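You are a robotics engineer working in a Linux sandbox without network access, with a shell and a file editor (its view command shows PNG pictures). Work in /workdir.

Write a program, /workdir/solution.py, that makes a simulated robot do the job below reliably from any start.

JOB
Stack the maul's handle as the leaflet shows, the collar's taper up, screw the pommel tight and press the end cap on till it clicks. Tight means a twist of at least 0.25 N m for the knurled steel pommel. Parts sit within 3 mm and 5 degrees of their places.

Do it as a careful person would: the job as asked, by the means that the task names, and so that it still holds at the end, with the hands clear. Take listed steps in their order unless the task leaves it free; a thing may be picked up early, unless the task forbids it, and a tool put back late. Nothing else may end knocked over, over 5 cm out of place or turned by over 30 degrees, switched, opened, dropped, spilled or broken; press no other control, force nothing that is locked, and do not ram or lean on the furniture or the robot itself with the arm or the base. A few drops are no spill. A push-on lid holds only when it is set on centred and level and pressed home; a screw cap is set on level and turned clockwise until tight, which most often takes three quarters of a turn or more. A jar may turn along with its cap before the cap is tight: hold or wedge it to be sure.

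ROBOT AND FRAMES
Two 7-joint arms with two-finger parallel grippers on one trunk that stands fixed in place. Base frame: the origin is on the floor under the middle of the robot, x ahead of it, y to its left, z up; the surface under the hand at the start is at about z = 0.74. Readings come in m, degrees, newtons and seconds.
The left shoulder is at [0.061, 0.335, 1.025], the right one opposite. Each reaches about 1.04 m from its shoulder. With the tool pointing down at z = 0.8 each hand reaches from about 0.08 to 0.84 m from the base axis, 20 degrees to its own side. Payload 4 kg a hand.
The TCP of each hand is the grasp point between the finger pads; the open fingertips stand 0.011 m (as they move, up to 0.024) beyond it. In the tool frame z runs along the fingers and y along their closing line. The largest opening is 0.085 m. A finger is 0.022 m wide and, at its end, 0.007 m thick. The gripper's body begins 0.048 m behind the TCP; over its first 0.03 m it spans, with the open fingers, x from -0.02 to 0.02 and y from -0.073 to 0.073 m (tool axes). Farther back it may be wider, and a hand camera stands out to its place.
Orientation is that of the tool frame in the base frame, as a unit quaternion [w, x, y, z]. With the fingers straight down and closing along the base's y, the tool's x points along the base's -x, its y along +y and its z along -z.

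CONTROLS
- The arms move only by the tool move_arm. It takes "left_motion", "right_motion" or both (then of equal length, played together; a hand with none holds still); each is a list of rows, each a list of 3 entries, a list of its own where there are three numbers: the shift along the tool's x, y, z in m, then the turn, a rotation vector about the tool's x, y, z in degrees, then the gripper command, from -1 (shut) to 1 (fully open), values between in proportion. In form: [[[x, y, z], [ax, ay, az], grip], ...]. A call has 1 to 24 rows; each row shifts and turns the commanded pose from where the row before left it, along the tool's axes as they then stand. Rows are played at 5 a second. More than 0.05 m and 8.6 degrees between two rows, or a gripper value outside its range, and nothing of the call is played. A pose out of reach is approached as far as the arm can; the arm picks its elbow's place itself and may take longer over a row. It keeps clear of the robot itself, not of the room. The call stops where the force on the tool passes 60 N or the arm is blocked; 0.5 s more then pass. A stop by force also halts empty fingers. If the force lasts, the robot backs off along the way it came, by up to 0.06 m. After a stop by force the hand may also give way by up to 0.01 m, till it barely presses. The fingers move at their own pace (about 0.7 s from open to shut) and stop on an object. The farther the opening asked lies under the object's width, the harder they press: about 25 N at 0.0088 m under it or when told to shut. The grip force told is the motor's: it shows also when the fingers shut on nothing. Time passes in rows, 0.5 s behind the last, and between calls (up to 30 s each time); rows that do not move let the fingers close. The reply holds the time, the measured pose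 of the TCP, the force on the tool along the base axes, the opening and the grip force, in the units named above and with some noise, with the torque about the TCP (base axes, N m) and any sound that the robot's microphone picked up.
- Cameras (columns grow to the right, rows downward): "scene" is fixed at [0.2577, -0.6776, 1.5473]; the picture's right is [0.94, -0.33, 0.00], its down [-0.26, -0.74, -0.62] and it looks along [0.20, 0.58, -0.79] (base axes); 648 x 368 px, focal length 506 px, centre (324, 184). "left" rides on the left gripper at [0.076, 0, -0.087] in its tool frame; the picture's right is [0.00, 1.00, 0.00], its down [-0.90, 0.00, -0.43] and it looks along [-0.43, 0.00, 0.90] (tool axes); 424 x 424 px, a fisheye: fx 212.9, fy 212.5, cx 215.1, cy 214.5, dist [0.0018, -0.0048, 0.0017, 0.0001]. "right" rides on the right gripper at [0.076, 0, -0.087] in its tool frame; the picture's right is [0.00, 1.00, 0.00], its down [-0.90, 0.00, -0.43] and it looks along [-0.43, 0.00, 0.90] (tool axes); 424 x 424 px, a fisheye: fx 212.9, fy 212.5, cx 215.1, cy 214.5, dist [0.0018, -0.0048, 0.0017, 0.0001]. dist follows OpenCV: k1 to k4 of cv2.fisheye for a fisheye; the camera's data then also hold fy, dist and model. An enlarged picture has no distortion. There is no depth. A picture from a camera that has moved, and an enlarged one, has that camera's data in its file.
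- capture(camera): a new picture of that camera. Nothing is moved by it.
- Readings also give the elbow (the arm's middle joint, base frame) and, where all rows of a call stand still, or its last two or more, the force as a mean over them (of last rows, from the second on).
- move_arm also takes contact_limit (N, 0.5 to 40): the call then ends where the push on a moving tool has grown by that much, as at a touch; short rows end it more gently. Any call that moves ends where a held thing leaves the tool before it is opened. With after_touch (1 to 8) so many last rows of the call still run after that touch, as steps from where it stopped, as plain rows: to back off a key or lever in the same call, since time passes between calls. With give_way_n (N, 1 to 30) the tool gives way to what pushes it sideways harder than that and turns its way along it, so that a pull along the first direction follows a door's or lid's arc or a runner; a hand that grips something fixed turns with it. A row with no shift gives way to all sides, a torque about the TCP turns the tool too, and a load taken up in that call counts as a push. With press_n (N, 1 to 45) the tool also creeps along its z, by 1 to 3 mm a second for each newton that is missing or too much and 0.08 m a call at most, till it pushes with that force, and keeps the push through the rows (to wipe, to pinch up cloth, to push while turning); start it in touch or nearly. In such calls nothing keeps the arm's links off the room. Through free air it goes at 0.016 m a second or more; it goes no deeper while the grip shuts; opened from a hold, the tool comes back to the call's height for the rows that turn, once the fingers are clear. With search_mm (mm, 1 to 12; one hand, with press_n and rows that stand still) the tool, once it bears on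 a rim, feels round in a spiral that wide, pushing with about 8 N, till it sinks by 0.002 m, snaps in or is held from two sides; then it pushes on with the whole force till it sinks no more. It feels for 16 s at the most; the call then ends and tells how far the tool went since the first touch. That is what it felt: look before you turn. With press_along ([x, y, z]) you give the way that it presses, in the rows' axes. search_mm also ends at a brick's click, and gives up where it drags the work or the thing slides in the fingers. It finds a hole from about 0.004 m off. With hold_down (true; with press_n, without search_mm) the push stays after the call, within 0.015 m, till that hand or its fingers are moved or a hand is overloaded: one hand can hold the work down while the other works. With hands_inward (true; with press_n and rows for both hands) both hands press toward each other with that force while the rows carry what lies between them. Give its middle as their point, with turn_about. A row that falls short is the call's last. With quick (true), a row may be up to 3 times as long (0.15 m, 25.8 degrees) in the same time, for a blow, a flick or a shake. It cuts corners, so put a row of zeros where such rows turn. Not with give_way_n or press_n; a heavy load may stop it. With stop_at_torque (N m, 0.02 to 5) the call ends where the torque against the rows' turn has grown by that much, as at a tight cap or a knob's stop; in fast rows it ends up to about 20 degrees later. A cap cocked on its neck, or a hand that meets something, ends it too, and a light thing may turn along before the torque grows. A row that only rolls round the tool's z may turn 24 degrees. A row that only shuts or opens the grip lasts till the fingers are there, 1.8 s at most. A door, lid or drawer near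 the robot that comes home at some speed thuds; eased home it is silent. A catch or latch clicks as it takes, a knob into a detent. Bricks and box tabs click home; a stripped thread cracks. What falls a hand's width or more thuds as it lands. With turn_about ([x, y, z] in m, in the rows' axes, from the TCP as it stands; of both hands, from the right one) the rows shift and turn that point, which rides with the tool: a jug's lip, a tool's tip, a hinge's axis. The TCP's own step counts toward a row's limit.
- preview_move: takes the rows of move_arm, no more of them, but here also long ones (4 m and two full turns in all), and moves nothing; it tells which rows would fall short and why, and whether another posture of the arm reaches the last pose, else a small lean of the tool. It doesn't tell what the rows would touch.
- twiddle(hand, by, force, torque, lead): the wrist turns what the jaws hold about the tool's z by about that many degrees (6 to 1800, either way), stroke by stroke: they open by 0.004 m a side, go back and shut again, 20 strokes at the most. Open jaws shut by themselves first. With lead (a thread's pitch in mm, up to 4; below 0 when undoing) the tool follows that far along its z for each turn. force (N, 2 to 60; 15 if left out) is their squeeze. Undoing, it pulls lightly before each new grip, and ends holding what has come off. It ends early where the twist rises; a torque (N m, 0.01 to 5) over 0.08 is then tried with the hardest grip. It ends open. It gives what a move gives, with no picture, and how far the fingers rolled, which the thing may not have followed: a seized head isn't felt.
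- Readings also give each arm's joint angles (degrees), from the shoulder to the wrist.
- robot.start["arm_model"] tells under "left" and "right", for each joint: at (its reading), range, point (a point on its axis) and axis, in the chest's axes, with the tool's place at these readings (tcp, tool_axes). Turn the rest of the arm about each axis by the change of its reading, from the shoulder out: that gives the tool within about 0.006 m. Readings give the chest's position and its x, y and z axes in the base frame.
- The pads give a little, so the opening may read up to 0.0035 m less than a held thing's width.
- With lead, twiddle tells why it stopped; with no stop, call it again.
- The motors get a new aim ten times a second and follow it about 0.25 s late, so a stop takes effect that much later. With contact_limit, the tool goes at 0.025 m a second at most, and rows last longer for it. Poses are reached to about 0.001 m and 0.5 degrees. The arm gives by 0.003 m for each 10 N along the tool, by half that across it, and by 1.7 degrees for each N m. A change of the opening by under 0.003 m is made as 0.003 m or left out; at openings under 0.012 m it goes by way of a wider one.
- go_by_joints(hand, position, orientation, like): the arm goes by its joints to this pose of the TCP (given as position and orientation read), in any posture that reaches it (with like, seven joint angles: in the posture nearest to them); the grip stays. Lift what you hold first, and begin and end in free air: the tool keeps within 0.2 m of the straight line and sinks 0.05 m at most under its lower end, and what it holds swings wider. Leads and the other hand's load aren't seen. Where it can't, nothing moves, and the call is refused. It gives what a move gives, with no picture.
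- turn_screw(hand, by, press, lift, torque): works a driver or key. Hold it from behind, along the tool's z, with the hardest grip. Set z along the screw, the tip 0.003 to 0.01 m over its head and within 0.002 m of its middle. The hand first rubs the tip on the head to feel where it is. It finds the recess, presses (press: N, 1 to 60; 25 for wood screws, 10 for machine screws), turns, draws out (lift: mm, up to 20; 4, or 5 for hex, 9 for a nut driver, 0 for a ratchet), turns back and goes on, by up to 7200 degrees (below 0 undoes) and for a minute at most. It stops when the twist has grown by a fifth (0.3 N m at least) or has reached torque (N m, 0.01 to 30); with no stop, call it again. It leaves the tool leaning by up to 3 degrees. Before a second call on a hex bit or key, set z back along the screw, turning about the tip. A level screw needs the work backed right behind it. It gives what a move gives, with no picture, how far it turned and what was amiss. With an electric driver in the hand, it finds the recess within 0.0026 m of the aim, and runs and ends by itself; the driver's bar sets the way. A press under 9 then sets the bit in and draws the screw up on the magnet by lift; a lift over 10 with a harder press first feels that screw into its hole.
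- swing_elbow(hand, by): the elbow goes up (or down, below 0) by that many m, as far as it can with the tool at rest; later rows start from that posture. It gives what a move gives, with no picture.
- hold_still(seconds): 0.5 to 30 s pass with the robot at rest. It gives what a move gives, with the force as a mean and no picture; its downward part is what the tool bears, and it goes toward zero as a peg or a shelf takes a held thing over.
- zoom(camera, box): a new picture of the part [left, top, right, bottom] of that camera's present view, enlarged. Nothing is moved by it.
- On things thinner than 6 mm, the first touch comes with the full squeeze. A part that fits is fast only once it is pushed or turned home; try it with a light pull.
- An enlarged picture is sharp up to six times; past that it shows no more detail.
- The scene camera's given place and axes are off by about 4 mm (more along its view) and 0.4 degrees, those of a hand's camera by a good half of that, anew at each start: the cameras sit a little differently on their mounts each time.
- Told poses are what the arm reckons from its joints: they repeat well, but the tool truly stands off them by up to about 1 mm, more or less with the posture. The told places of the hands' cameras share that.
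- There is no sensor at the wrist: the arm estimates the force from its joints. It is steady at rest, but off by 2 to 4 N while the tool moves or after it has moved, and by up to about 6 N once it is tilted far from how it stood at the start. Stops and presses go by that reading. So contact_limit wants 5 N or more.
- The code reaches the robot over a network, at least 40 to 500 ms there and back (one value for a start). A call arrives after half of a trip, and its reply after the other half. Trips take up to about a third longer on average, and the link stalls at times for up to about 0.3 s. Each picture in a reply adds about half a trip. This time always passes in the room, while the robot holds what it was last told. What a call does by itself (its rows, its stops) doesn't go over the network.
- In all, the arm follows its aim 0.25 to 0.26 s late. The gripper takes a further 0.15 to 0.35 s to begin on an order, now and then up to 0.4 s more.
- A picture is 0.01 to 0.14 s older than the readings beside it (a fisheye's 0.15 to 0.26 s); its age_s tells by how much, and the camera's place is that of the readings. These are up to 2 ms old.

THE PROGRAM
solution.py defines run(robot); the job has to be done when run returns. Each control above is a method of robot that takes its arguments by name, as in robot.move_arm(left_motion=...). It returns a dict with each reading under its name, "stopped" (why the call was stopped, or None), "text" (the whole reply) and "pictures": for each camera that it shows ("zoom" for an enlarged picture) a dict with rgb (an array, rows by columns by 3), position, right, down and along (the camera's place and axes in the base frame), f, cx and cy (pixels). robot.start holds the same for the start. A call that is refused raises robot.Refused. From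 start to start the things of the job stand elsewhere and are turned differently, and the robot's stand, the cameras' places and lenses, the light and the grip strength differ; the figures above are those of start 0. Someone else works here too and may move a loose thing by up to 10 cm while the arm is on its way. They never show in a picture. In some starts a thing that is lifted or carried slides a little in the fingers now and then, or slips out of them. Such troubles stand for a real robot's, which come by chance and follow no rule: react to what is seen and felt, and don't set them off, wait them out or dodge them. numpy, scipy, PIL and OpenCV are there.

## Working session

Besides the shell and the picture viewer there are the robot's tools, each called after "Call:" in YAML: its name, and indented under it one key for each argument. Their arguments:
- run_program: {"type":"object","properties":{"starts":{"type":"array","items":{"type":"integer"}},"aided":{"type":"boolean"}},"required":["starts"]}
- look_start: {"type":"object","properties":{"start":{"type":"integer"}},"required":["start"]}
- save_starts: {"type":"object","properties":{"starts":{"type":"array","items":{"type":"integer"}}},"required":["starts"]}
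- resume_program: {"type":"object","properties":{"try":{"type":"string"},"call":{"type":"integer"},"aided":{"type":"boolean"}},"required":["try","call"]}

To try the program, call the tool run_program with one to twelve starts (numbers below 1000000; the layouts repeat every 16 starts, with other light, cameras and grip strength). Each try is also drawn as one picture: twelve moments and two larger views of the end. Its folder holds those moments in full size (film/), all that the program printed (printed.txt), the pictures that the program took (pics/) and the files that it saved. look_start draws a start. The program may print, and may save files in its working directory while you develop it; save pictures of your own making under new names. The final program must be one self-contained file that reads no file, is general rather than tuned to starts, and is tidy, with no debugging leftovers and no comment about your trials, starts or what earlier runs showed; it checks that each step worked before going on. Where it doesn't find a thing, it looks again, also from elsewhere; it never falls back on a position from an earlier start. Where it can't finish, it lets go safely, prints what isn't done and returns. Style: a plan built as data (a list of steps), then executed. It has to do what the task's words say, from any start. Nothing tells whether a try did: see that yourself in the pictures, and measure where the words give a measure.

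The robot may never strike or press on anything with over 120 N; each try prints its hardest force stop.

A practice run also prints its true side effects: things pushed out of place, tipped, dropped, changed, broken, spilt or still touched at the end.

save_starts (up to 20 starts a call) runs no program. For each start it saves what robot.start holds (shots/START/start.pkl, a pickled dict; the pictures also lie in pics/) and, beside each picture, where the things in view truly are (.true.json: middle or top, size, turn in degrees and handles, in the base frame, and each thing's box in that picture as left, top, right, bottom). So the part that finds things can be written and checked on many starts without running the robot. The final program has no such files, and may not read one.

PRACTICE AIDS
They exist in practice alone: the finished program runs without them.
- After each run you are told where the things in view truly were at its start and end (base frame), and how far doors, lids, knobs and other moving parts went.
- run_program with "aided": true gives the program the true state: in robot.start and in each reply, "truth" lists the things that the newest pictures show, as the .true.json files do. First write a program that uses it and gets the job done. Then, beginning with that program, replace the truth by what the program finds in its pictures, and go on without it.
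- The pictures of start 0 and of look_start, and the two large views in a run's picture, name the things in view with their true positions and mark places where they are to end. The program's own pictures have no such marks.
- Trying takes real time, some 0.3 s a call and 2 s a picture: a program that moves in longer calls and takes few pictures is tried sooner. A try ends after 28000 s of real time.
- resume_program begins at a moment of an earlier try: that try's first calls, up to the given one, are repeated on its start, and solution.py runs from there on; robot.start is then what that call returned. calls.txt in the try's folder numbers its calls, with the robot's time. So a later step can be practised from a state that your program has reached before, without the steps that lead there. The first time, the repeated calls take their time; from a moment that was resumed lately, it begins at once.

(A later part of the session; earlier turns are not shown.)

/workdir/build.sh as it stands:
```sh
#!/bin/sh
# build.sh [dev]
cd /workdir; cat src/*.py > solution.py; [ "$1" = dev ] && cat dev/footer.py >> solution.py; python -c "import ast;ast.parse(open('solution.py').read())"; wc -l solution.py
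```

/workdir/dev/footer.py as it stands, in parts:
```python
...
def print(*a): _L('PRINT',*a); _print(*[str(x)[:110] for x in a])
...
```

```bash
cd /workdir && sed -n 860,1300p solution.py
```

```text
        low, high = pixels.min(axis=0).clip(0, size), pixels.max(axis=0).clip(0, size)
        side = int(np.clip((high - low).max(), size / 6 + 1, size))
        left, top = (int(corner) for corner in np.clip((low + high - side) / 2, 0, size - side))
        reply = self.ask("zoom", camera=self.side, box=[left, top, left + side, top + side])
        return View(reply["pictures"]["zoom"], self.correction)


# ---------------------------------------------------------------- the bench

@dataclass
class Grasp:
    """How to take a part; a direct grasp can go on to the tang without a new grip."""
    arm: Arm
    position: np.ndarray
    yaw: float
    lean: np.ndarray
    opening: float
    direct: bool


class Bench:
    """What is known of the things on the table, and where there is room among them."""

    def __init__(self):
        self.board = None
        self.foot = None
        self.stacked = []
        self.parts = []
        self.pegs = []
        self.rests = []
        self.tried = []

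    def on_maul(self, height):
        return self.foot + height * UP

    @property
    def round_tang(self):
        return [kind for kind in self.stacked if kind != "cap"]

    @property
    def stack_height(self):
        return HEAD_HEIGHT + sum(SHAPES[kind].height for kind in self.round_tang)

    def loose(self, kind):
        return [part for part in self.parts if part.kind == kind]

    def forget(self, part):
        self.parts = [other for other in self.parts if other is not part]

    def note(self, part, instead_of=None):
        if part:
            self.forget(instead_of)
            self.parts.append(part)
            if part.on_rest:
                self.rests = [rest for rest in self.rests if apart(rest, part.centre) > 0.02] + [part.centre]

    def lacking(self, kind):
        """How many more parts of that kind have to lie on the bench than are known to."""
        return PARTS.count(kind) - self.stacked.count(kind) - len(self.loose(kind))

    @property
    def lacking_kinds(self):
        return [kind for kind in SHAPES if self.lacking(kind) > 0]

    @property
    def doubtful(self):
        """The parts that fitted their pictures poorly or of whose kind there are too many."""
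        return [part for part in self.parts if part.agreement < 0.6 or self.lacking(part.kind) < 0]

    def maul_frame(self):
        """Points that a picture of the whole maul has to take in."""
        return np.vstack([circle(self.foot, 0.042), circle(self.on_maul(TANG_HEIGHT), 0.022)])

    def behind_maul(self, point, eye):
        return any(apart(point + (eye - point) * (self.foot[2] + height - point[2]) / (eye[2] - point[2]), self.foot)
                   < (HEAD_RADIUS if height < HEAD_HEIGHT else 0.017)
                   for height in np.arange(0.01, min(self.stack_height, eye[2] - self.foot[2]), 0.01))

    def tall_things(self):
        """Balls (x, y, z, radius) that fill the maul and line the front of the leaflet behind the board."""
        radii = [(height, HEAD_RADIUS) for height in np.arange(0.0, 0.065, 0.008)]
        radii += [(height, 0.019 if height < self.stack_height else 0.005) for height in np.arange(0.07, 0.2, 0.008)]
        balls = [[*self.on_maul(height), radius] for height, radius in radii]
        balls += [[*self.board.place(BOARD_HALF[0] + 0.065 + 0.4 * rise, y) + rise * UP, 0.02]
                  for rise in np.arange(0.0, 0.26, 0.025) for y in np.arange(-0.45, 0.46, 0.025)]
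        return np.array(balls)

    def low_things(self, *besides):
        """Balls that fill the pegs, rests and loose parts, apart from the given parts and what is fixed under them."""
        fixed = [[*peg, 0.005] for peg in self.pegs] + [[*at_height(rest, BOARD_Z), 0.009] for rest in self.rests]
        balls = [ball for ball in fixed if all(apart(ball, part.centre) > part.shape.radius for part in besides)]
        balls += [ball for part in self.parts if part not in besides for ball in part.balls]
        return np.array(balls).reshape(-1, 4)

    def spots(self, spacing):
        """Places all over the board, away from its edges."""
        return [self.board.place(x, y) for x in np.arange(-0.13, 0.115, spacing)
                for y in np.arange(-0.32, 0.325, spacing)]

    def detour(self, start, goal):
        """The place to go by, on the start's level, so that a carried part passes over as few things as may be."""
        balls, shares = self.low_things(), np.linspace(0.0, 1.0, 25)[:, None]

        def cost(a, b):
            gaps = np.linalg.norm((a + shares * (b - a))[:, None, :2] - balls[:, :2], axis=2) - balls[:, 3]
            return apart(a, b) * (1 + 400 * (0.028 - gaps.min(axis=1, initial=0.028)).mean())

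        places = [start] + [at_height(spot, start[2]) for spot in self.spots(0.02) if apart(spot, self.foot) > 0.11]
        return min(places, key=lambda place: cost(start, place) + cost(place, goal))

    def low_way(self, arm, opening, goal):
        """How far the hand can go toward the goal on its level without closing in on something tall."""
        balls, end, least = self.tall_things(), arm.position, -math.inf
        for point in np.linspace(end, at_height(goal, end[2]), 30):
            room = hand_clearance(point, arm.axes, 0.0, opening, balls)
            if room < least or not arm.reaches(point, arm.axes[:, 2]):
                break
            end, least = point, min(0.03, room - 0.3 * MM)
        return end

    def fingertip_aim(self, part):
        """Where the middle between the fingertips belongs to take the part."""
        depth, out = self.board.edge(part.centre)
        underside = part.centre[2] - part.shape.height / 2
        aim, floor = part.centre, BOARD_Z
        if depth < -0.0055 and underside < BOARD_Z - 0.003:
            aim, floor = aim + max(0.0, depth + 0.0135) * out, TABLE_Z
        gap, beneath = (0.0, 0.003) if part.thin else (0.0015, -0.0005)
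        beneath += 0.6 * part.shape.radius * np.hypot(*part.axis[:2])
        return at_height(aim, max(floor + gap, underside - beneath))

    def best_grasp(self, part, arms, like=None):
        """The roomiest grasp of the part, upright and by an arm that also reaches the tang if possible.

        Turns of the hand that were tried there before count for less. With like, only grasps near that one count."""
        aim, width = self.fingertip_aim(part), 2 * part.shape.radius
        opening = width + (0.008 if part.thin else 0.012)
        balls = np.vstack([self.tall_things(), self.low_things(part)])
        if aim[2] < BOARD_Z - MM:
            points, ways = self.board.rim(count=150)
            balls = np.vstack([balls, np.c_[points - 0.004 * (ways + UP), np.full(len(points), 0.004)]])
        balls = balls[np.hypot(*(balls[:, :2] - aim[:2]).T) < 0.2]
        tried = [] if like else [yaw for place, yaw in self.tried if apart(place, part.centre) < 0.015]
        best, best_worth = None, -math.inf
        for arm, pitch, swing in product(arms, (0, 15, -15, 30, -30), range(-135, 136, 5)):
            yaw, lean = arm.middle_yaw(aim) + swing, np.array([0.0, pitch, 0.0])
            if like and (pitch != like.lean[1] or abs(yaw - like.yaw) > 18):
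                continue
            axes = tool_axes(yaw, lean)
            # A leaning fingertip grips with its lower corner.
            corner = axes @ [-0.007 * np.sign(pitch), 0.0, tip_length(width)]
            position = aim - corner + 0.004 * abs(axes[2, 0]) * UP
            if not arm.reaches(position + 0.01 * UP, axes[:, 2]) or pitch and not arm.can_travel(position, axes):
                continue
            way_in = [arm.within_reach(position + rise * UP, axes[:, 2]) for rise in (0.0, 0.06, 0.12, 0.17)]
            room = min(hand_clearance(point, axes, width, opening, balls) if len(balls) else 1.0 for point in way_in)
            direct = pitch == 0 and tilt_of(part.axis) < 6 and arm.reaches(self.on_maul(TRAVEL_Z - BOARD_Z))
            askew = math.degrees(math.asin(abs(axes[:, 1] @ part.axis)))
            worth = (min(room, 0.008) / MM + 4 * direct - 0.5 * askew - 0.08 * abs(pitch) - 0.004 * abs(swing)
                     - 2 * apart(aim, arm.shoulder) - 0.4 * arm.parked + min(room, 0.03) * 30
                     - 3 * sum(heading(yaw) @ heading(other) > 0.75 for other in tried))
            if tilt_of(part.axis) > STEEP:
                level, righting = levelling_pitch(axes.T @ part.axis), righting_pitch(axes.T @ part.axis)
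                worth -= 0.3 * abs(level - righting) + 30 * max(arm.strain(position, axes) - 0.9, 0.0) * bool(pitch)
            if room > -0.002 and askew < 15 and worth > best_worth:
                best, best_worth = Grasp(arm, position, yaw, lean, opening, direct), worth
        return best

    def roomy_yaw(self, arm, spot, lean):
        """The yaw at which a hand with that lean comes down on the spot with room enough and least strain."""
        balls = np.vstack([self.tall_things(), self.low_things()])

        def trouble(yaw):
            axes = tool_axes(yaw, lean)
            way = [at_height(spot - 0.015 * axes[:, 2], z) for z in (BOARD_Z + 0.04, HOVER_Z + 0.02)]
            room = min(hand_clearance(point, axes, 0.0, 0.05, balls) for point in way)
            return max(arm.strain(point, axes) for point in way) + 100 * max(0.012 - room, 0.0)

        return min((arm.middle_yaw(spot) + swing for swing in range(-130, 131, 10)), key=trouble)

    def free_rest(self, carrier, arms):
        """The top of an empty rest, with a low way to it, from which a shim can go on to the tang; or None."""
        for rest in sorted(self.rests, key=lambda rest: apart(rest, carrier.position)):
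            grasp = self.best_grasp(Part("shim", rest, UP), arms)
            if (grasp and grasp.direct and all(apart(rest, part.centre) > 0.03 for part in self.parts)
                    and apart(self.low_way(carrier, grasp.opening, rest), rest) < 0.01):
                return at_height(rest, BOARD_Z + SHIM_RISE)
        return None

    def free_spot(self, carrier, arms):
        """A clear place on the board near the carrier's hand, from which an arm can take a part to the tang."""
        takers = [arm for arm in arms if arm.reaches(self.on_maul(TRAVEL_Z - BOARD_Z))]
        balls, pointing = self.low_things(), carrier.axes[:, 2]
        spots = [spot for spot in self.spots(0.01) if apart(spot, self.foot) > 0.135
                 and carrier.reaches(at_height(spot, HOVER_Z), pointing)
                 and any(apart(spot, arm.shoulder) > 0.35 and arm.reaches(at_height(spot, HOVER_Z + 0.03))
                         for arm in takers)]
        if not spots:
            raise Unfinished("there is no free place on the board within reach")
        return max(spots, key=lambda spot: (np.hypot(*(balls[:, :2] - spot[:2]).T) - balls[:, 3]).min(initial=0.045)
                   - 0.04 * apart(spot, carrier.position))


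# ---------------------------------------------------------------- the job

@dataclass
class Held:
    """A part in a hand, with its centre and axis in the tool's axes; opening and direct are its grasp's."""
    arm: Arm
    part: Part
    offset: np.ndarray
    axis: np.ndarray
    opening: float
    direct: bool

    @property
    def centre(self):
        return self.arm.position + self.arm.axes @ self.offset

    @property
    def present(self):
        return abs(self.arm.opening - 2 * self.part.shape.radius) < 0.0035


class Job:
    """The steps of the assembly. Each checks its outcome and raises Setback if it has to be tried again."""

    def __init__(self, robot):
        readings = dict(robot.start)
        self.arms = [Arm(robot, side, readings) for side in ("left", "right")]
        self.bench = Bench()
        self.held = None
        self.holder = None
        self.released = None
        self.maul_lost = False
        self.clicked = False

    # ------------------------------------------------------------ getting about

    def use(self, arm):
        """Gets the other arm out of this one's way."""
        for other in self.arms:
            if other is not arm and other is not self.holder:
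                other.park()
        return arm

    def nearest_arm(self, point):
        """The arm that is best placed to work above the point; one that holds a part stays out."""
        if self.held:
            return self.held.arm
        return min(self.arms, key=lambda arm: abs(apart(point, arm.shoulder) - 0.4) + 0.08 * arm.parked)

    def fly(self, arm, position, yaw, lean=np.zeros(3), precision=0.005):
        """Takes the hand to a pose by way of a height that clears the tang."""
        self.use(arm).unwind()
        top = max(TRAVEL_Z, position[2])
        via = [at_height(arm.position, max(TRAVEL_Z, min(top, arm.position[2]))), at_height(position, top)]
        arm.move(position, yaw, lean, via, precision)

    def carry_low(self, goal):
        """Moves the held part level toward the goal, as far as the way is clear, so that it can't fall far."""
        arm = self.held.arm
        if arm.position[2] < HOVER_Z and not arm.wound_up:
            for place in (self.bench.detour(arm.position, goal), goal):
                end = self.bench.low_way(arm, self.held.opening, place)
                if apart(arm.position, end) > 0.01:
                    arm.move(end)

    # ------------------------------------------------------------ looking

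    def overlook(self, spot, swing=0.0):
        """Puts a hand's camera high above the spot."""
        arm = self.nearest_arm(spot)
        yaw = arm.rest_yaw + swing * arm.sign
        self.fly(arm, at_height(spot + 0.04 * heading(yaw), SURVEY_Z), yaw)
        return arm

    def tiles(self, offsets):
        """Places along the board, beginning on the side of the arm that is out."""
        side = next((arm.sign for arm in self.arms if not arm.parked), 1)
        return [self.bench.board.place(0.0, side * offset) for offset in offsets]

    def scan(self, spot, margin=0.1, swing=0.0, thorough=False):
        """Renews what is known of the parts and pegs round the spot, up to the margin beside the board."""
        bench, half = self.bench, np.array([0.17 + min(margin, 0.1), 0.15])
        arm = self.overlook(spot, swing)
        wide = arm.look(spot + circle(0 * UP, 1.0) * [0.22, 0.18, 0.0])

        def on_bench(point, overhang=0.025, green_share=0.5):
            depth = bench.board.edge(point)[0]
            green = greenness_of(wide.colours(circle(point, 0.026)) - arm.grey) > 0.12
            return depth > -overhang or depth > -margin and green.mean() >= green_share

        def found(radii, least):
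            return [point for point in round_things(wide, spot, half + 0.02, BOARD_Z + 0.009, radii, least)
                    if on_bench(point) and not bench.behind_maul(point, wide.eye)]

        def elsewhere(point):
            return (np.abs(point - spot)[:2] > half).any() or not wide.shows(wide.project(point), 15)

        rings = found((13, 20), 0.55)
        spots = [(point, True) for point in found((7, 11), 0.72)] + [(point, False) for point in rings]
        bench.pegs = [peg for peg in bench.pegs if elsewhere(peg)]
        bench.pegs += [peg for peg in found((3, 5), 0.5) if bench.board.edge(peg)[0] > 0.01
                       and warmth_of(wide.colour(circle(peg, 0.002)) - arm.grey) > 0.15]
        bench.parts = [part for part in bench.parts
                       if elsewhere(part.centre) or any(apart(part.centre, point) < 0.01 for point, _ in spots)]
        view = None
        for point, small in sorted(spots, key=lambda entry: entry[1]):
            known = next((part for part in bench.parts if apart(part.centre, point) < part.shape.radius + 0.006), None)
            if elsewhere(point) or known and (known.sure or small):
                continue
            if not (view and view.shows(view.project(circle(point, 0.034))).all()):
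                view = arm.look(circle(point, 0.04))
            bench.note(identify(view, point, small, bench.board, arm.grey, known), known)
        if thorough and bench.lacking_kinds:
            explained = np.vstack([bench.tall_things(), bench.low_things(*bench.doubtful)])
            points = lumps(wide, spot, half + 0.02, BOARD_Z + 0.009, explained)
            self.examine(arm, [point for point in points if on_bench(point, -0.01, 0.85)][:4])

    def examine(self, arm, points):
        """Looks closely at each of the points for a lacking part that doesn't lie flat on the bench."""
        bench = self.bench
        for point in points:
            if bench.lacking_kinds:
                rival = next((part for part in bench.doubtful if apart(part.centre, point) < 0.02), None)
                kinds = {*bench.lacking_kinds, rival.kind} if rival else bench.lacking_kinds
                seen = identify_odd(arm.look(circle(point, 0.045)), point, sorted(kinds), bench.board, arm.grey)
                if seen and all(part is rival or apart(part.centre, seen.centre) > 0.006 for part in bench.parts):
                    bench.note(seen, rival)

    def survey(self, enough):
        """Looks over the bench, from ever other places and ever wider, until enough() says so, which it tells."""
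        bench = self.bench
        for offsets, *manner in (((0.29, 0.09, -0.09, -0.29), 0.04, 0, False),
                                 ((0.42, 0.2, 0.0, -0.2, -0.42), 0.12, 70, False),
                                 ((0.36, 0.12, -0.12, -0.36), 0.12, 20, True),
                                 ((0.5, 0.3, 0.1, -0.1, -0.3, -0.5), 0.25, 140, True)):
            for part in bench.parts:
                if bench.lacking(part.kind) < 0:
                    part.votes.clear()
            for spot in self.tiles(offsets):
                if enough():
                    return True
                self.scan(spot, *manner)
        return enough()

    def fit_maul(self, view, reach=0.006, height_slack=0.001):
        """The maul's centre, axis and agreement in the view, near where it was last seen."""
        shape = maul_shape(self.bench.round_tang)
        return view.fit(shape, self.bench.on_maul(shape.height / 2), UP, reach, height_slack, 0.4)

    def tang_tip(self, view, least):
        """Where the view shows the tang's tip; least is the agreement asked for."""
        centre, axis, agreement = self.fit_maul(view)
        if agreement < least or tilt_of(axis) > 2:
            self.maul_lost = True
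            raise Setback("the maul is not where it was")
        return at_height(centre, self.bench.foot[2] + TANG_HEIGHT)

    def sight_maul(self, view):
        """Renews the maul's place from a clear view and gives the tang's tip."""
        tip = self.tang_tip(view, CLEARLY)
        self.bench.foot = tip - TANG_HEIGHT * UP
        return tip

    def above_maul(self, arm, swing=0.0):
        """A view of the whole maul from above it, with the wrist as it is or else swung from its middle."""
        position = at_height(self.bench.foot, TRAVEL_Z)
        self.fly(arm, position, arm.middle_yaw(position) + swing if swing else arm.easy_yaw(position, arm.yaw))
        return arm.look(self.bench.maul_frame())

    def seated_in(self, view, grey, kind, seat, tolerance):
        """Whether the view shows that kind of part level on the tang, its underside at the seat's height."""
        self.sight_maul(view)
        shape = SHAPES[kind]
        expected = self.bench.on_maul(seat + shape.height / 2)
        centre, axis, agreement = view.fit(shape, expected, UP, 0.002, 0.0005, 0.2)
        top = centre + axis * shape.height / 2
        kinds = kinds_by_colour(view, top, shape.radius, circle(self.bench.foot, 0.045), grey)
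        return kind in kinds and agreement > 0.35 and apart(view.on_level(centre, expected[2]), expected) < tolerance

    def seated(self, arm, kind, seat, tolerance=0.0016):
        views = (self.above_maul(arm, swing) for swing in (0, 70, -70))
        return any(self.seated_in(view, arm.grey, kind, seat, tolerance) for view in views)

    # ------------------------------------------------------------ setting out

    def take_postures(self):
        waiting = [arm for arm in self.arms if not arm.take_posture()]
        for arm in waiting:
            if not arm.take_posture():
                arm.park()

    def find_the_board(self):
        for x, y in ((0.45, 0.28), (0.40, 0.22), (0.52, 0.36)):
            for arm in self.arms:
                arm.move(np.array([x, y * arm.sign, 1.10]), arm.rest_yaw, np.zeros(3))
            views = [arm.look() for arm in self.arms]
            board = find_board(views)
            if board:
                self.bench.board = board
                for arm, view in zip(self.arms, views):
                    points = [board.place(across, along * arm.sign) for across, along
                              in product(np.linspace(-0.15, 0.15, 9), np.linspace(0.1, 0.34, 9))]
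                    arm.grey = view.colour(np.array(points))
                return
        raise Unfinished("the board is nowhere to be seen")

    def find_the_maul(self):
        bench = self.bench
        near = [] if bench.foot is None else [bench.foot]
        for swing, offsets in ((0, (0.1, -0.1, -0.3, 0.3)), (70, (0.0, 0.2, 0.42, -0.2, -0.42))):
            for spot in near + self.tiles(offsets):
                arm = self.overlook(spot, swing)
                wide = arm.look(spot + circle(0 * UP, 1.0) * [0.22, 0.18, 0.0])
                tops = round_things(wide, spot, (0.26, 0.2), BOARD_Z + HEAD_HEIGHT - 0.003, (25, 32), 0.5)
                for top in [top for top in tops if bench.board.edge(top)[0] > -0.1][:3]:
                    bench.foot = at_height(top, bench.board.level(top))
                    if bench.board.edge(top)[0] > -0.015:
                        bench.foot[2] = BOARD_Z
                    centre, _, agreement = self.fit_maul(arm.look(bench.maul_frame()), 0.016, 0.004)
                    if agreement > CLEARLY + 0.04:
                        bench.foot, self.maul_lost = at_height(centre, bench.foot[2]), False
                        return
        raise Unfinished("the maul is nowhere to be seen standing")

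    def calibrate(self, side):
        """Finds how a hand's camera sits on its mount, by looking at the maul with the wrist turned three ways."""
        arm = next(arm for arm in self.arms if arm.side == side)
        arm.correction, sightings = np.zeros(6), []
        for swing in (-90, 1, 90):
            view = self.above_maul(arm, swing * arm.sign)
            centre, axis, agreement = self.fit_maul(view, 0.012, 0.004)
            if agreement > CLEARLY:
                sightings.append((view, centre, axis))
        if len(sightings) < 2:
            self.maul_lost = True
            raise Setback("the maul is not where it was")
        correction, misfit = camera_correction(sightings, self.bench.foot[2] + TANG_HEIGHT / 2)
        if misfit > 0.002:
```

```bash
cd /workdir && sed -n 1300,1731p solution.py
```

```text
        if misfit > 0.002:
            raise Setback("the looks at the maul disagree")
        arm.correction = correction
        self.sight_maul(arm.look(self.bench.maul_frame()))

    def find_the_parts(self):
        if not self.survey(lambda: not self.bench.lacking_kinds):
            print("Not seen yet:", ", ".join(self.bench.lacking_kinds))

    def steady_the_maul(self):
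        """Sets the maul a little farther onto the board if it stands so near the edge that it could topple."""
        bench = self.bench
        depth, out = bench.board.edge(bench.foot)
        if not -0.04 < depth < 0.022:
            return
        balls = np.array([ball for part in bench.parts for ball in part.balls]
                         + [[*peg, -0.025] for peg in bench.pegs]).reshape(-1, 4)
        spots = [bench.foot + (depth - inward) * out + aside * np.cross(UP, out)
                 for inward, aside in product((0.026, 0.032), np.linspace(-0.03, 0.03, 7))]
        spot = max(spots, key=lambda spot: (np.hypot(*(balls[:, :2] - spot[:2]).T) - balls[:, 3]).min(initial=0.06)
                   - 0.1 * apart(spot, bench.foot))
        arm = self.nearest_arm(bench.foot)
        arm.set_opening(0.03)
        swing = (bearing(out) - arm.middle_yaw(bench.foot) + 90) % 180 - 90
        tip = self.sight_maul(self.above_maul(arm, swing or 1))
        grip, lift = tip - 0.012 * UP, BOARD_Z - bench.foot[2] + 0.005
        arm.move(tip + 0.03 * UP, precision=0.0004)
        if not arm.feel(grip):
            raise Setback("the fingers met the tang")
        arm.work_fingers(0.0)
        try:
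            arm.move(at_height(spot, grip[2] + lift), via=[grip + lift * UP])
        finally:
            arm.feel(at_height(arm.position, grip[2] + lift - 0.0055), limit=12, step=0.002)
            arm.work_fingers(0.03)
            bench.foot = at_height(arm.position, BOARD_Z)
        self.sight_maul(self.above_maul(arm))
        if bench.board.edge(bench.foot)[0] < 0.015:
            raise Setback("the maul still stands at the edge")

    # ------------------------------------------------------------ taking parts

    def choose(self, kind):
        """A loose part of that kind and the way to grasp it."""
        bench = self.bench
        if not self.survey(lambda: bool(bench.loose(kind))):
            raise Unfinished(f"no {kind} can be found")
        parts = sorted(bench.loose(kind),
                       key=lambda part: (not part.sure, part.hard_to_catch, apart(part.centre, bench.foot)))
        for part in parts:
            grasp = bench.best_grasp(part, self.arms)
            if grasp:
                bench.tried.append((part.centre, grasp.yaw))
                return part, grasp
        self.lose(parts[0])
        raise Setback(f"the fingers can't get at the {kind}")

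    def inspect(self, arm, part):
        """The part as it shows close up, or None if it is gone."""
        view, small = arm.look(circle(part.centre, 0.048)), part.kind == "cap"
        radii = (7, 11) if small else (12, 20)
        spots = round_things(view, part.centre, (0.02, 0.02), part.centre[2] + 0.003, radii, 0.4)
        sightings = (identify(view, spot, small, self.bench.board, arm.grey, part)
                     for spot in spots[:1] + [part.centre + part.axis * part.shape.height / 3])
        resting = next(filter(None, sightings), None)
        odd = identify_odd(view, part.centre, [part.kind], self.bench.board, arm.grey)
        if odd and resting:
            return odd if odd.worth(view) > resting.worth(view) + 0.08 and not odd.resembles(resting) else resting
        return resting or odd

    def lose(self, part):
        """Forgets where the part was and looks for it round there, also on top of its neighbours."""
        self.bench.forget(part)
        for other in self.bench.parts:
            if apart(other.centre, part.centre) < 0.08:
                other.votes.clear()
        self.scan(at_height(part.centre, BOARD_Z), thorough=True)

    def pick(self, kind):
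        """Lifts a part of that kind off the bench."""
        part, grasp = self.choose(kind)
        arm = grasp.arm
        arm.set_opening(grasp.opening)
        self.fly(arm, at_height(grasp.position, grasp.position[2] + HOVER_Z - 0.778), grasp.yaw, grasp.lean)
        seen = self.inspect(arm, part)
        if not seen:
            self.lose(part)
            raise Setback(f"the {kind} is not where it was")
        self.bench.note(seen, part)
        better = self.bench.best_grasp(seen, [arm], like=grasp)
        if seen.kind != kind or not better or apart(seen.centre, part.centre) > 0.012 or seen.axis @ part.axis < 0:
            raise Setback(f"the {kind} lies otherwise than it seemed")
        grasp, part = better, seen
        arm.move(grasp.position + 0.018 * UP, grasp.yaw, grasp.lean, precision=0.0004)
        if part.hard_to_catch:
            # Only fingertips that touch the board catch a shim that lies flat on it.
            arm.feel(grasp.position - 0.005 * UP, step=0.002)
        else:
            arm.feel(grasp.position)
        if arm.position[2] > grasp.position[2] + part.shape.height / 2 + 1.5 * MM:
            self.lose(part)
            raise Setback(f"the fingers met something over the {kind}")
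        arm.work_fingers(0.0)
        offset = arm.axes.T @ (part.centre - arm.position) * [1, 0, 1]
        held = Held(arm, part, offset, arm.axes.T @ part.axis, grasp.opening, grasp.direct)
        if not held.present:
            arm.work_fingers(grasp.opening)
            self.lose(part)
            raise Setback(f"the fingers missed the {kind}")
        self.held = held
        self.bench.forget(part)
        arm.move(at_height(arm.position, arm.position[2] + BOARD_Z + 0.04 - part.centre[2]))

    def set_down(self):
        """Lays the held part on a free place of the board: a steep one tipped over, a shim on a rest if one is free."""
        held, bench = self.held, self.bench
        arm, shape = held.arm, held.part.shape
        steep = tilt_of(arm.axes @ held.axis) > STEEP
        spot = bench.free_rest(arm, self.arms) if held.part.thin and not steep else None
        if spot is None:
            spot = bench.free_spot(arm, self.arms)
        lean = np.array([0.0, righting_pitch(held.axis), 0.0]) if steep else arm.lean
        yaw = bench.roomy_yaw(arm, spot, lean) if steep else arm.yaw
        axes = tool_axes(yaw, lean)
        goal = spot + shape.depth(axes @ held.axis) * UP - axes @ held.offset
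        goal[2] = max(goal[2], BOARD_Z + hand_depth(axes, arm.opening)) + MM
        self.carry_low(goal)
        if steep:
            self.fly(arm, goal + 0.09 * UP, yaw)
            arm.move(goal + 0.02 * UP, lean=lean)
        elif apart(arm.position, goal) > 0.02 or arm.position[2] > HOVER_Z:
            self.fly(arm, goal + 0.02 * UP, yaw, lean)
        else:
            arm.move(goal + 0.02 * UP, via=[at_height(goal, arm.position[2])])
        arm.feel(goal)
        arm.work_fingers(held.opening)
        self.held = None
        held.part.centre, held.part.axis = spot + shape.height / 2 * UP, UP
        arm.rise(HOVER_Z)
        if steep:
            arm.move(at_height(arm.position, HOVER_Z + 0.02), lean=np.zeros(3))
        seen = self.inspect(arm, held.part)
        bench.note(seen)
        if not seen:
            self.lose(held.part)

    def fetch(self, kind):
        """Gets a part of that kind level and firm into a hand that reaches the tang, with new grips if need be."""
        for _ in range(3):
            if not self.held:
                self.pick(kind)
            held = self.held
            if held.direct and not (held.part.hard_to_catch and self.bench.free_rest(held.arm, self.arms) is not None):
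                return
            self.set_down()
        raise Setback(f"the {kind} doesn't come to lie level")

    # ------------------------------------------------------------ assembling

    def line_up(self):
        """Brings the held part level and centred just above the tang's tip, which it gives."""
        held, bench = self.held, self.bench
        arm, shape = held.arm, held.part.shape
        self.carry_low(bench.foot)
        position = bench.on_maul(TANG_HEIGHT + 0.073)
        self.fly(arm, position, arm.easy_yaw(position, arm.yaw))
        for swing in (50, -50, None):
            if not held.present:
                raise Setback(f"the {held.part.kind} has left the fingers")
            view = arm.look(np.vstack([bench.maul_frame(), circle(held.centre, shape.radius + 0.009)]))
            centre, axis, agreement = view.fit(shape, held.centre, arm.axes @ held.axis, 0.005, 0.0015, 4)
            if agreement > 0.35 and self.fit_maul(view)[2] > CLEARLY or swing is None:
                break
            arm.move(position, arm.middle_yaw(position) + swing)
        tip = self.sight_maul(view)
        if agreement > 0.35:
            held.offset, held.axis = arm.axes.T @ (centre - arm.position), arm.axes.T @ axis
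        if agreement <= 0.35 or tilt_of(axis) > 12 or abs(held.offset[0]) > 0.008:
            self.set_down()
            raise Setback(f"the {held.part.kind} has shifted in the fingers")
        pitch = levelling_pitch(held.axis)
        lean = np.array([0.0, pitch if abs(pitch) > 2 else 0.0, 0.0])
        goal = tip + (shape.height / 2 + 0.005) * UP - tool_axes(arm.yaw, lean) @ held.offset
        arm.move(goal, lean=lean, precision=0.0003)
        return tip

    def lower_to(self, z, **manner):
        """Lowers the held part until its underside is at that height or it is stopped; gives the height reached."""
        held = self.held
        half = held.part.shape.height / 2
        held.arm.feel(held.arm.position + (z + half - held.centre[2]) * UP, **manner)
        if not held.present:
            raise Setback(f"the {held.part.kind} has left the fingers")
        return held.centre[2] - half

    def ease_on(self, z, slack, step):
        """Lowers the held part over the tang to that height; if it catches above the slack, tries a little aside."""
        arm = self.held.arm
        for number, place in enumerate([arm.position, *circle(arm.position, 0.0008, count=5)]):
            if number:
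                arm.move(place, precision=0.0003)
            if self.lower_to(z, step=step) < z + slack:
                return
        self.held.direct = False
        raise Setback(f"the {self.held.part.kind} doesn't go onto the tang")

    def let_go(self):
        """Opens the fingers on the tang, having made sure that the maul is still under them."""
        held = self.held
        self.tang_tip(held.arm.look(self.bench.maul_frame()), FAINTLY)
        held.arm.work_fingers(held.opening)
        self.held, self.released = None, held.arm

    def put_on(self, kind, seat, thread_on):
        """Fetches a part, has thread_on lower it from above the tang's tip, and makes sure that it sits at its seat."""
        if not self.released:
            self.fetch(kind)
            thread_on(self.line_up())
            self.let_go()
        seated = self.seated(self.released, kind, seat)
        self.released = None
        if seated:
            self.bench.stacked.append(kind)
        elif self.survey(lambda: self.bench.lacking(kind) <= 0):
            raise Setback(f"the {kind} has not stayed on the tang")
        else:
            raise Unfinished(f"the {kind} doesn't sit in its place")

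    def stack(self, kind):
        bench = self.bench

        def thread_on(tip):
            self.ease_on(tip[2] - 0.016, 0.004, step=0.004)
            palm_limit = tip[2] - 0.044 + self.held.centre[2] - self.held.arm.position[2] - SHAPES[kind].height / 2
            self.lower_to(max(palm_limit, bench.foot[2] + bench.stack_height + 0.0025), step=0.01)

        self.put_on(kind, bench.stack_height, thread_on)

    def set_pommel_on(self):
        seat = self.bench.stack_height + THREAD_START
        self.put_on("pommel", seat, lambda tip: self.ease_on(tip[2] - TANG_HEIGHT + seat - MM, 0.004, step=0.003))

    def side_way(self, yaw):
        """The places, from high up to the grip, through which a hand comes to the head's side."""
        grip, back = self.bench.on_maul(0.053), heading(yaw)
        return at_height(grip + 0.09 * back, 1.06), grip + 0.09 * back, grip + 0.008 * back

    def side_grips(self):
        """The arms and yaws that can hold the head for the other arm, those with most room in the joints first."""
        grips, balls = [], self.bench.tall_things()
        for (arm, other), swing in product((self.arms, self.arms[::-1]), range(-40, 41, 10)):
            yaw = arm.rest_yaw + swing * arm.sign
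            axes, way = tool_axes(yaw, SIDEWAYS), self.side_way(yaw)
            postures = np.array([arm.posture_for(point, axes, backward=True) for point in way])
            room = min((145 - postures[:, 3]).min(), (postures[:, 3] - 25).min(), (117 + postures[:, 5]).min())
            if (room > 5 and other.reaches(at_height(self.bench.foot, TRAVEL_Z))
                    and hand_clearance(way[1], axes, 0.085, 0.085, balls) > 0.015):
                grips.append((room, arm, yaw))
        return [(arm, yaw) for _, arm, yaw in sorted(grips, key=lambda grip: -grip[0])]

    def hold_head(self):
        """Grips the head from the side, so that it can't turn along with the pommel."""
        for arm, yaw in self.side_grips():
            axes, (high, beside, grip) = tool_axes(yaw, SIDEWAYS), self.side_way(yaw)
            self.use(arm).rise()
            arm.work_fingers(0.085)
            if arm.go_by_joints(high, axes, arm.posture_for(high, axes, backward=True)):
                break
        else:
            raise Setback("neither hand can get beside the head")
        self.holder = arm
        arm.move(beside)
        self.tang_tip(arm.look(self.bench.maul_frame()), FAINTLY)
        if not arm.feel(grip, limit=8, step=0.01):
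            raise Setback("the hand met something beside the head")
        arm.work_fingers(0.0)
        if abs(arm.opening - 2 * HEAD_RADIUS) > 0.004:
            raise Setback("the fingers missed the head")

    def release_head(self):
        arm = self.holder
        high, beside, _ = self.side_way(arm.yaw)
        arm.work_fingers(0.085)
        arm.move(at_height(beside, arm.position[2]))
        arm.move(high)
        if not arm.take_posture():
            raise Setback(f"the {arm.side} arm finds no way back from the head")
        self.holder = None

    def twist(self, arm, by, torque):
        """Turns the pommel on, from the middle of the wrist's range, and tells whether the torque was reached."""
        arm.move(arm.position, arm.middle_yaw(arm.position) + 20)
        stopped = arm.call("twiddle", hand=arm.side, by=by, force=15, lead=THREAD_PITCH_MM, torque=torque)["stopped"]
        if stopped and "twist" not in stopped:
            raise Setback(f"the {arm.side} arm was stopped: {stopped}")
        return bool(stopped)

    def screw_pommel(self):
        bench, shape = self.bench, SHAPES["pommel"]
        self.hold_head()
        arm = next(arm for arm in self.arms if arm is not self.holder)
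        arm.set_opening(0.055)
        tip = self.tang_tip(self.above_maul(arm, 20), FAINTLY)
        seat = bench.stack_height - shape.height
        grip = at_height(tip, bench.foot[2] + seat + 0.007 + tip_length(2 * shape.radius))
        arm.move(grip + 0.025 * UP, precision=0.0003)
        if not arm.feel(grip):
            raise Setback("the fingers met the pommel's top")
        if not any(self.twist(arm, 720, 0.35) for _ in range(5)):
            raise Setback("the pommel doesn't come tight")
        self.twist(arm, 90, 0.45)
        arm.rise()
        arm.park()
        self.release_head()
        if not self.seated(arm, "pommel", seat, tolerance=0.0012):
            raise Setback("the pommel is not down on the stack")

    def push_cap(self, push):
        """Makes the push and listens for the cap's click."""
        for arm in self.arms:
            arm.sounds.clear()
        try:
            push()
        finally:
            self.clicked |= any("snap" in sound or "click" in sound for arm in self.arms for sound in arm.sounds)

    def set_cap_on(self):
        def thread_on(tip):
            z = tip[2] - TANG_HEIGHT + CAP_SEAT
            self.ease_on(z + MM, 0.003, step=0.002)
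            self.lower_to(z - 0.009, limit=20, step=0.001)

        self.put_on("cap", CAP_SEAT, lambda tip: self.push_cap(lambda: thread_on(tip)))

    def press_cap(self):
        """Presses the cap home with the shut fingertips, unless it has clicked already as it was set on."""
        if self.clicked:
            return
        arm = self.nearest_arm(self.bench.foot)
        tip = self.sight_maul(self.above_maul(arm))
        top = tip + (CAP_SEAT - TANG_HEIGHT + SHAPES["cap"].height + tip_length(0.0)) * UP
        arm.work_fingers(0.0)
        arm.move(top + 0.012 * UP, precision=0.0004)
        self.push_cap(lambda: arm.feel(top - 0.01 * UP, limit=30, step=0.001))
        arm.rise()
        arm.work_fingers(0.04)
        if not (self.seated(arm, "cap", CAP_SEAT) and self.clicked):
            raise Setback("the cap doesn't click")

    def clear_hands(self):
        for arm in self.arms:
            arm.park()

    # ------------------------------------------------------------ mending and giving up

    def recover(self):
        """After a setback: frees the hands of what they can't go on with and looks for what has got lost."""
        held = self.held
        if held and not held.present:
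            self.held = None
            held.arm.work_fingers(held.opening)
            held.part.centre = held.centre
            self.lose(held.part)
            if apart(held.part.centre, self.bench.foot) < 0.006 and self.bench.lacking(held.part.kind) > 0:
                self.released = held.arm
        if self.holder:
            for arm in self.arms:
                if arm is not self.holder:
                    arm.park()
            self.release_head()
            self.maul_lost = True
        if self.maul_lost:
            self.find_the_maul()

    def give_up(self):
        """Leaves whatever is held on the bench and takes the hands away."""
        for action in (self.recover, lambda: self.held and self.set_down(), self.clear_hands):
            try:
                action()
            except (Setback, Unfinished) as trouble:
                print("While letting go:", trouble)


# ---------------------------------------------------------------- the plan

@dataclass
class Step:
    name: str
    action: Callable
    arguments: tuple = ()


PLAN = [
    Step("bring the arms into posture", Job.take_postures),
    Step("find the board", Job.find_the_board),
    Step("find the maul", Job.find_the_maul),
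    *[Step(f"calibrate the {side} camera", Job.calibrate, (side,)) for side in ("right", "left")],
    Step("measure the board", Job.find_the_board),
    Step("find the parts", Job.find_the_parts),
    Step("stand the maul safely", Job.steady_the_maul),
    *[Step(f"stack part {number} ({kind})", Job.stack, (kind,)) for number, kind in enumerate(HANDLE, 1)],
    Step("set the pommel on", Job.set_pommel_on),
    Step("screw the pommel tight", Job.screw_pommel),
    Step("set the cap on", Job.set_cap_on),
    Step("press the cap home", Job.press_cap),
    Step("take the hands away", Job.clear_hands),
]


def carry_out(job, step):
    """Does one step, mending setbacks and trying again."""
    for attempt in range(TRIES):
        try:
            if attempt:
                job.recover()
            return step.action(job, *step.arguments)
        except Setback as setback:
            print(f"{step.name}: {setback}")
    raise Unfinished(f"{TRIES} tries failed")


def run(robot):
    job = Job(robot)
    for number, step in enumerate(PLAN):
        try:
            carry_out(job, step)
        except Unfinished as trouble:
            print(f"Stopped at '{step.name}': {trouble}")
            print("Not done:", "; ".join(step.name for step in PLAN[number:]))
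            job.give_up()
            return
    print("The maul is assembled.")
```

```bash
cd /workdir && tail -c 200 src/40_find.py | cat -A | tail -3; printf '\n\n' >> src/40_find.py && ./build.sh && python - <<'E'
import ast,re,collections
s=open('solution.py').read()
t=ast.parse(s)
defs=[]
for n in ast.walk(t):
    if isinstance(n,(ast.FunctionDef,ast.ClassDef)): defs.append(n.name)
for n in t.body:
    if isinstance(n,ast.Assign):
        for x in n.targets:
            if isinstance(x,ast.Name): defs.append(x.id)
    if isinstance(n,(ast.Import,ast.ImportFrom)):
        for a in n.names: defs.append(a.asname or a.name)
for d in set(defs):
    c=len(re.findall(r'\b'+d+r'\b',s))
    if c<2: print('unused?',d)
# unused locals
for f in ast.walk(t):
    if isinstance(f,ast.FunctionDef):
        st={n.id for n in ast.walk(f) if isinstance(n,ast.Name) and isinstance(n.ctx,ast.Store)}
        ld={n.id for n in ast.walk(f) if isinstance(n,ast.Name) and isinstance(n.ctx,ast.Load)}
        args={a.arg for a in f.args.args}
        for u in (st|args)-ld-{'_','self'}: print(f.name,'unused local',u)
print([m for m in re.findall(r'.*\b(open\(|pickle|truth|debug|TODO|trial|layout)\b.*',s)])
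E
grep -n -B3 '^# -----' solution.py | head -60; md5sum solution.py; cp solution.py solution_v2.py
```

```text
            part.votes[kind] = part.support(view)$
            parts.append(part)$
    return max(parts, key=lambda part: part.worth(view), default=None)$
1733 solution.py
[]
97-    return np.vstack([circle(centre, radius, axis) for radius in radii])
98-
99-
100:# ---------------------------------------------------------------- shapes
--
194-    return Shape(section, unsure)
195-
196-
197:# ---------------------------------------------------------------- pictures
--
362-    return solution[:6], np.abs(rows @ solution - misfits).max()
363-
364-
365:# ---------------------------------------------------------------- finding things
--
604-    return max(parts, key=lambda part: part.worth(view), default=None)
605-
606-
607:# ---------------------------------------------------------------- arms
--
866-        return View(reply["pictures"]["zoom"], self.correction)
867-
868-
869:# ---------------------------------------------------------------- the bench
--
1062-                   - 0.04 * apart(spot, carrier.position))
1063-
1064-
1065:# ---------------------------------------------------------------- the job
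--
1682-                print("While letting go:", trouble)
1683-
1684-
1685:# ---------------------------------------------------------------- the plan
43eeb3f73d6f7190b4897ec94f1c0879  solution.py
```

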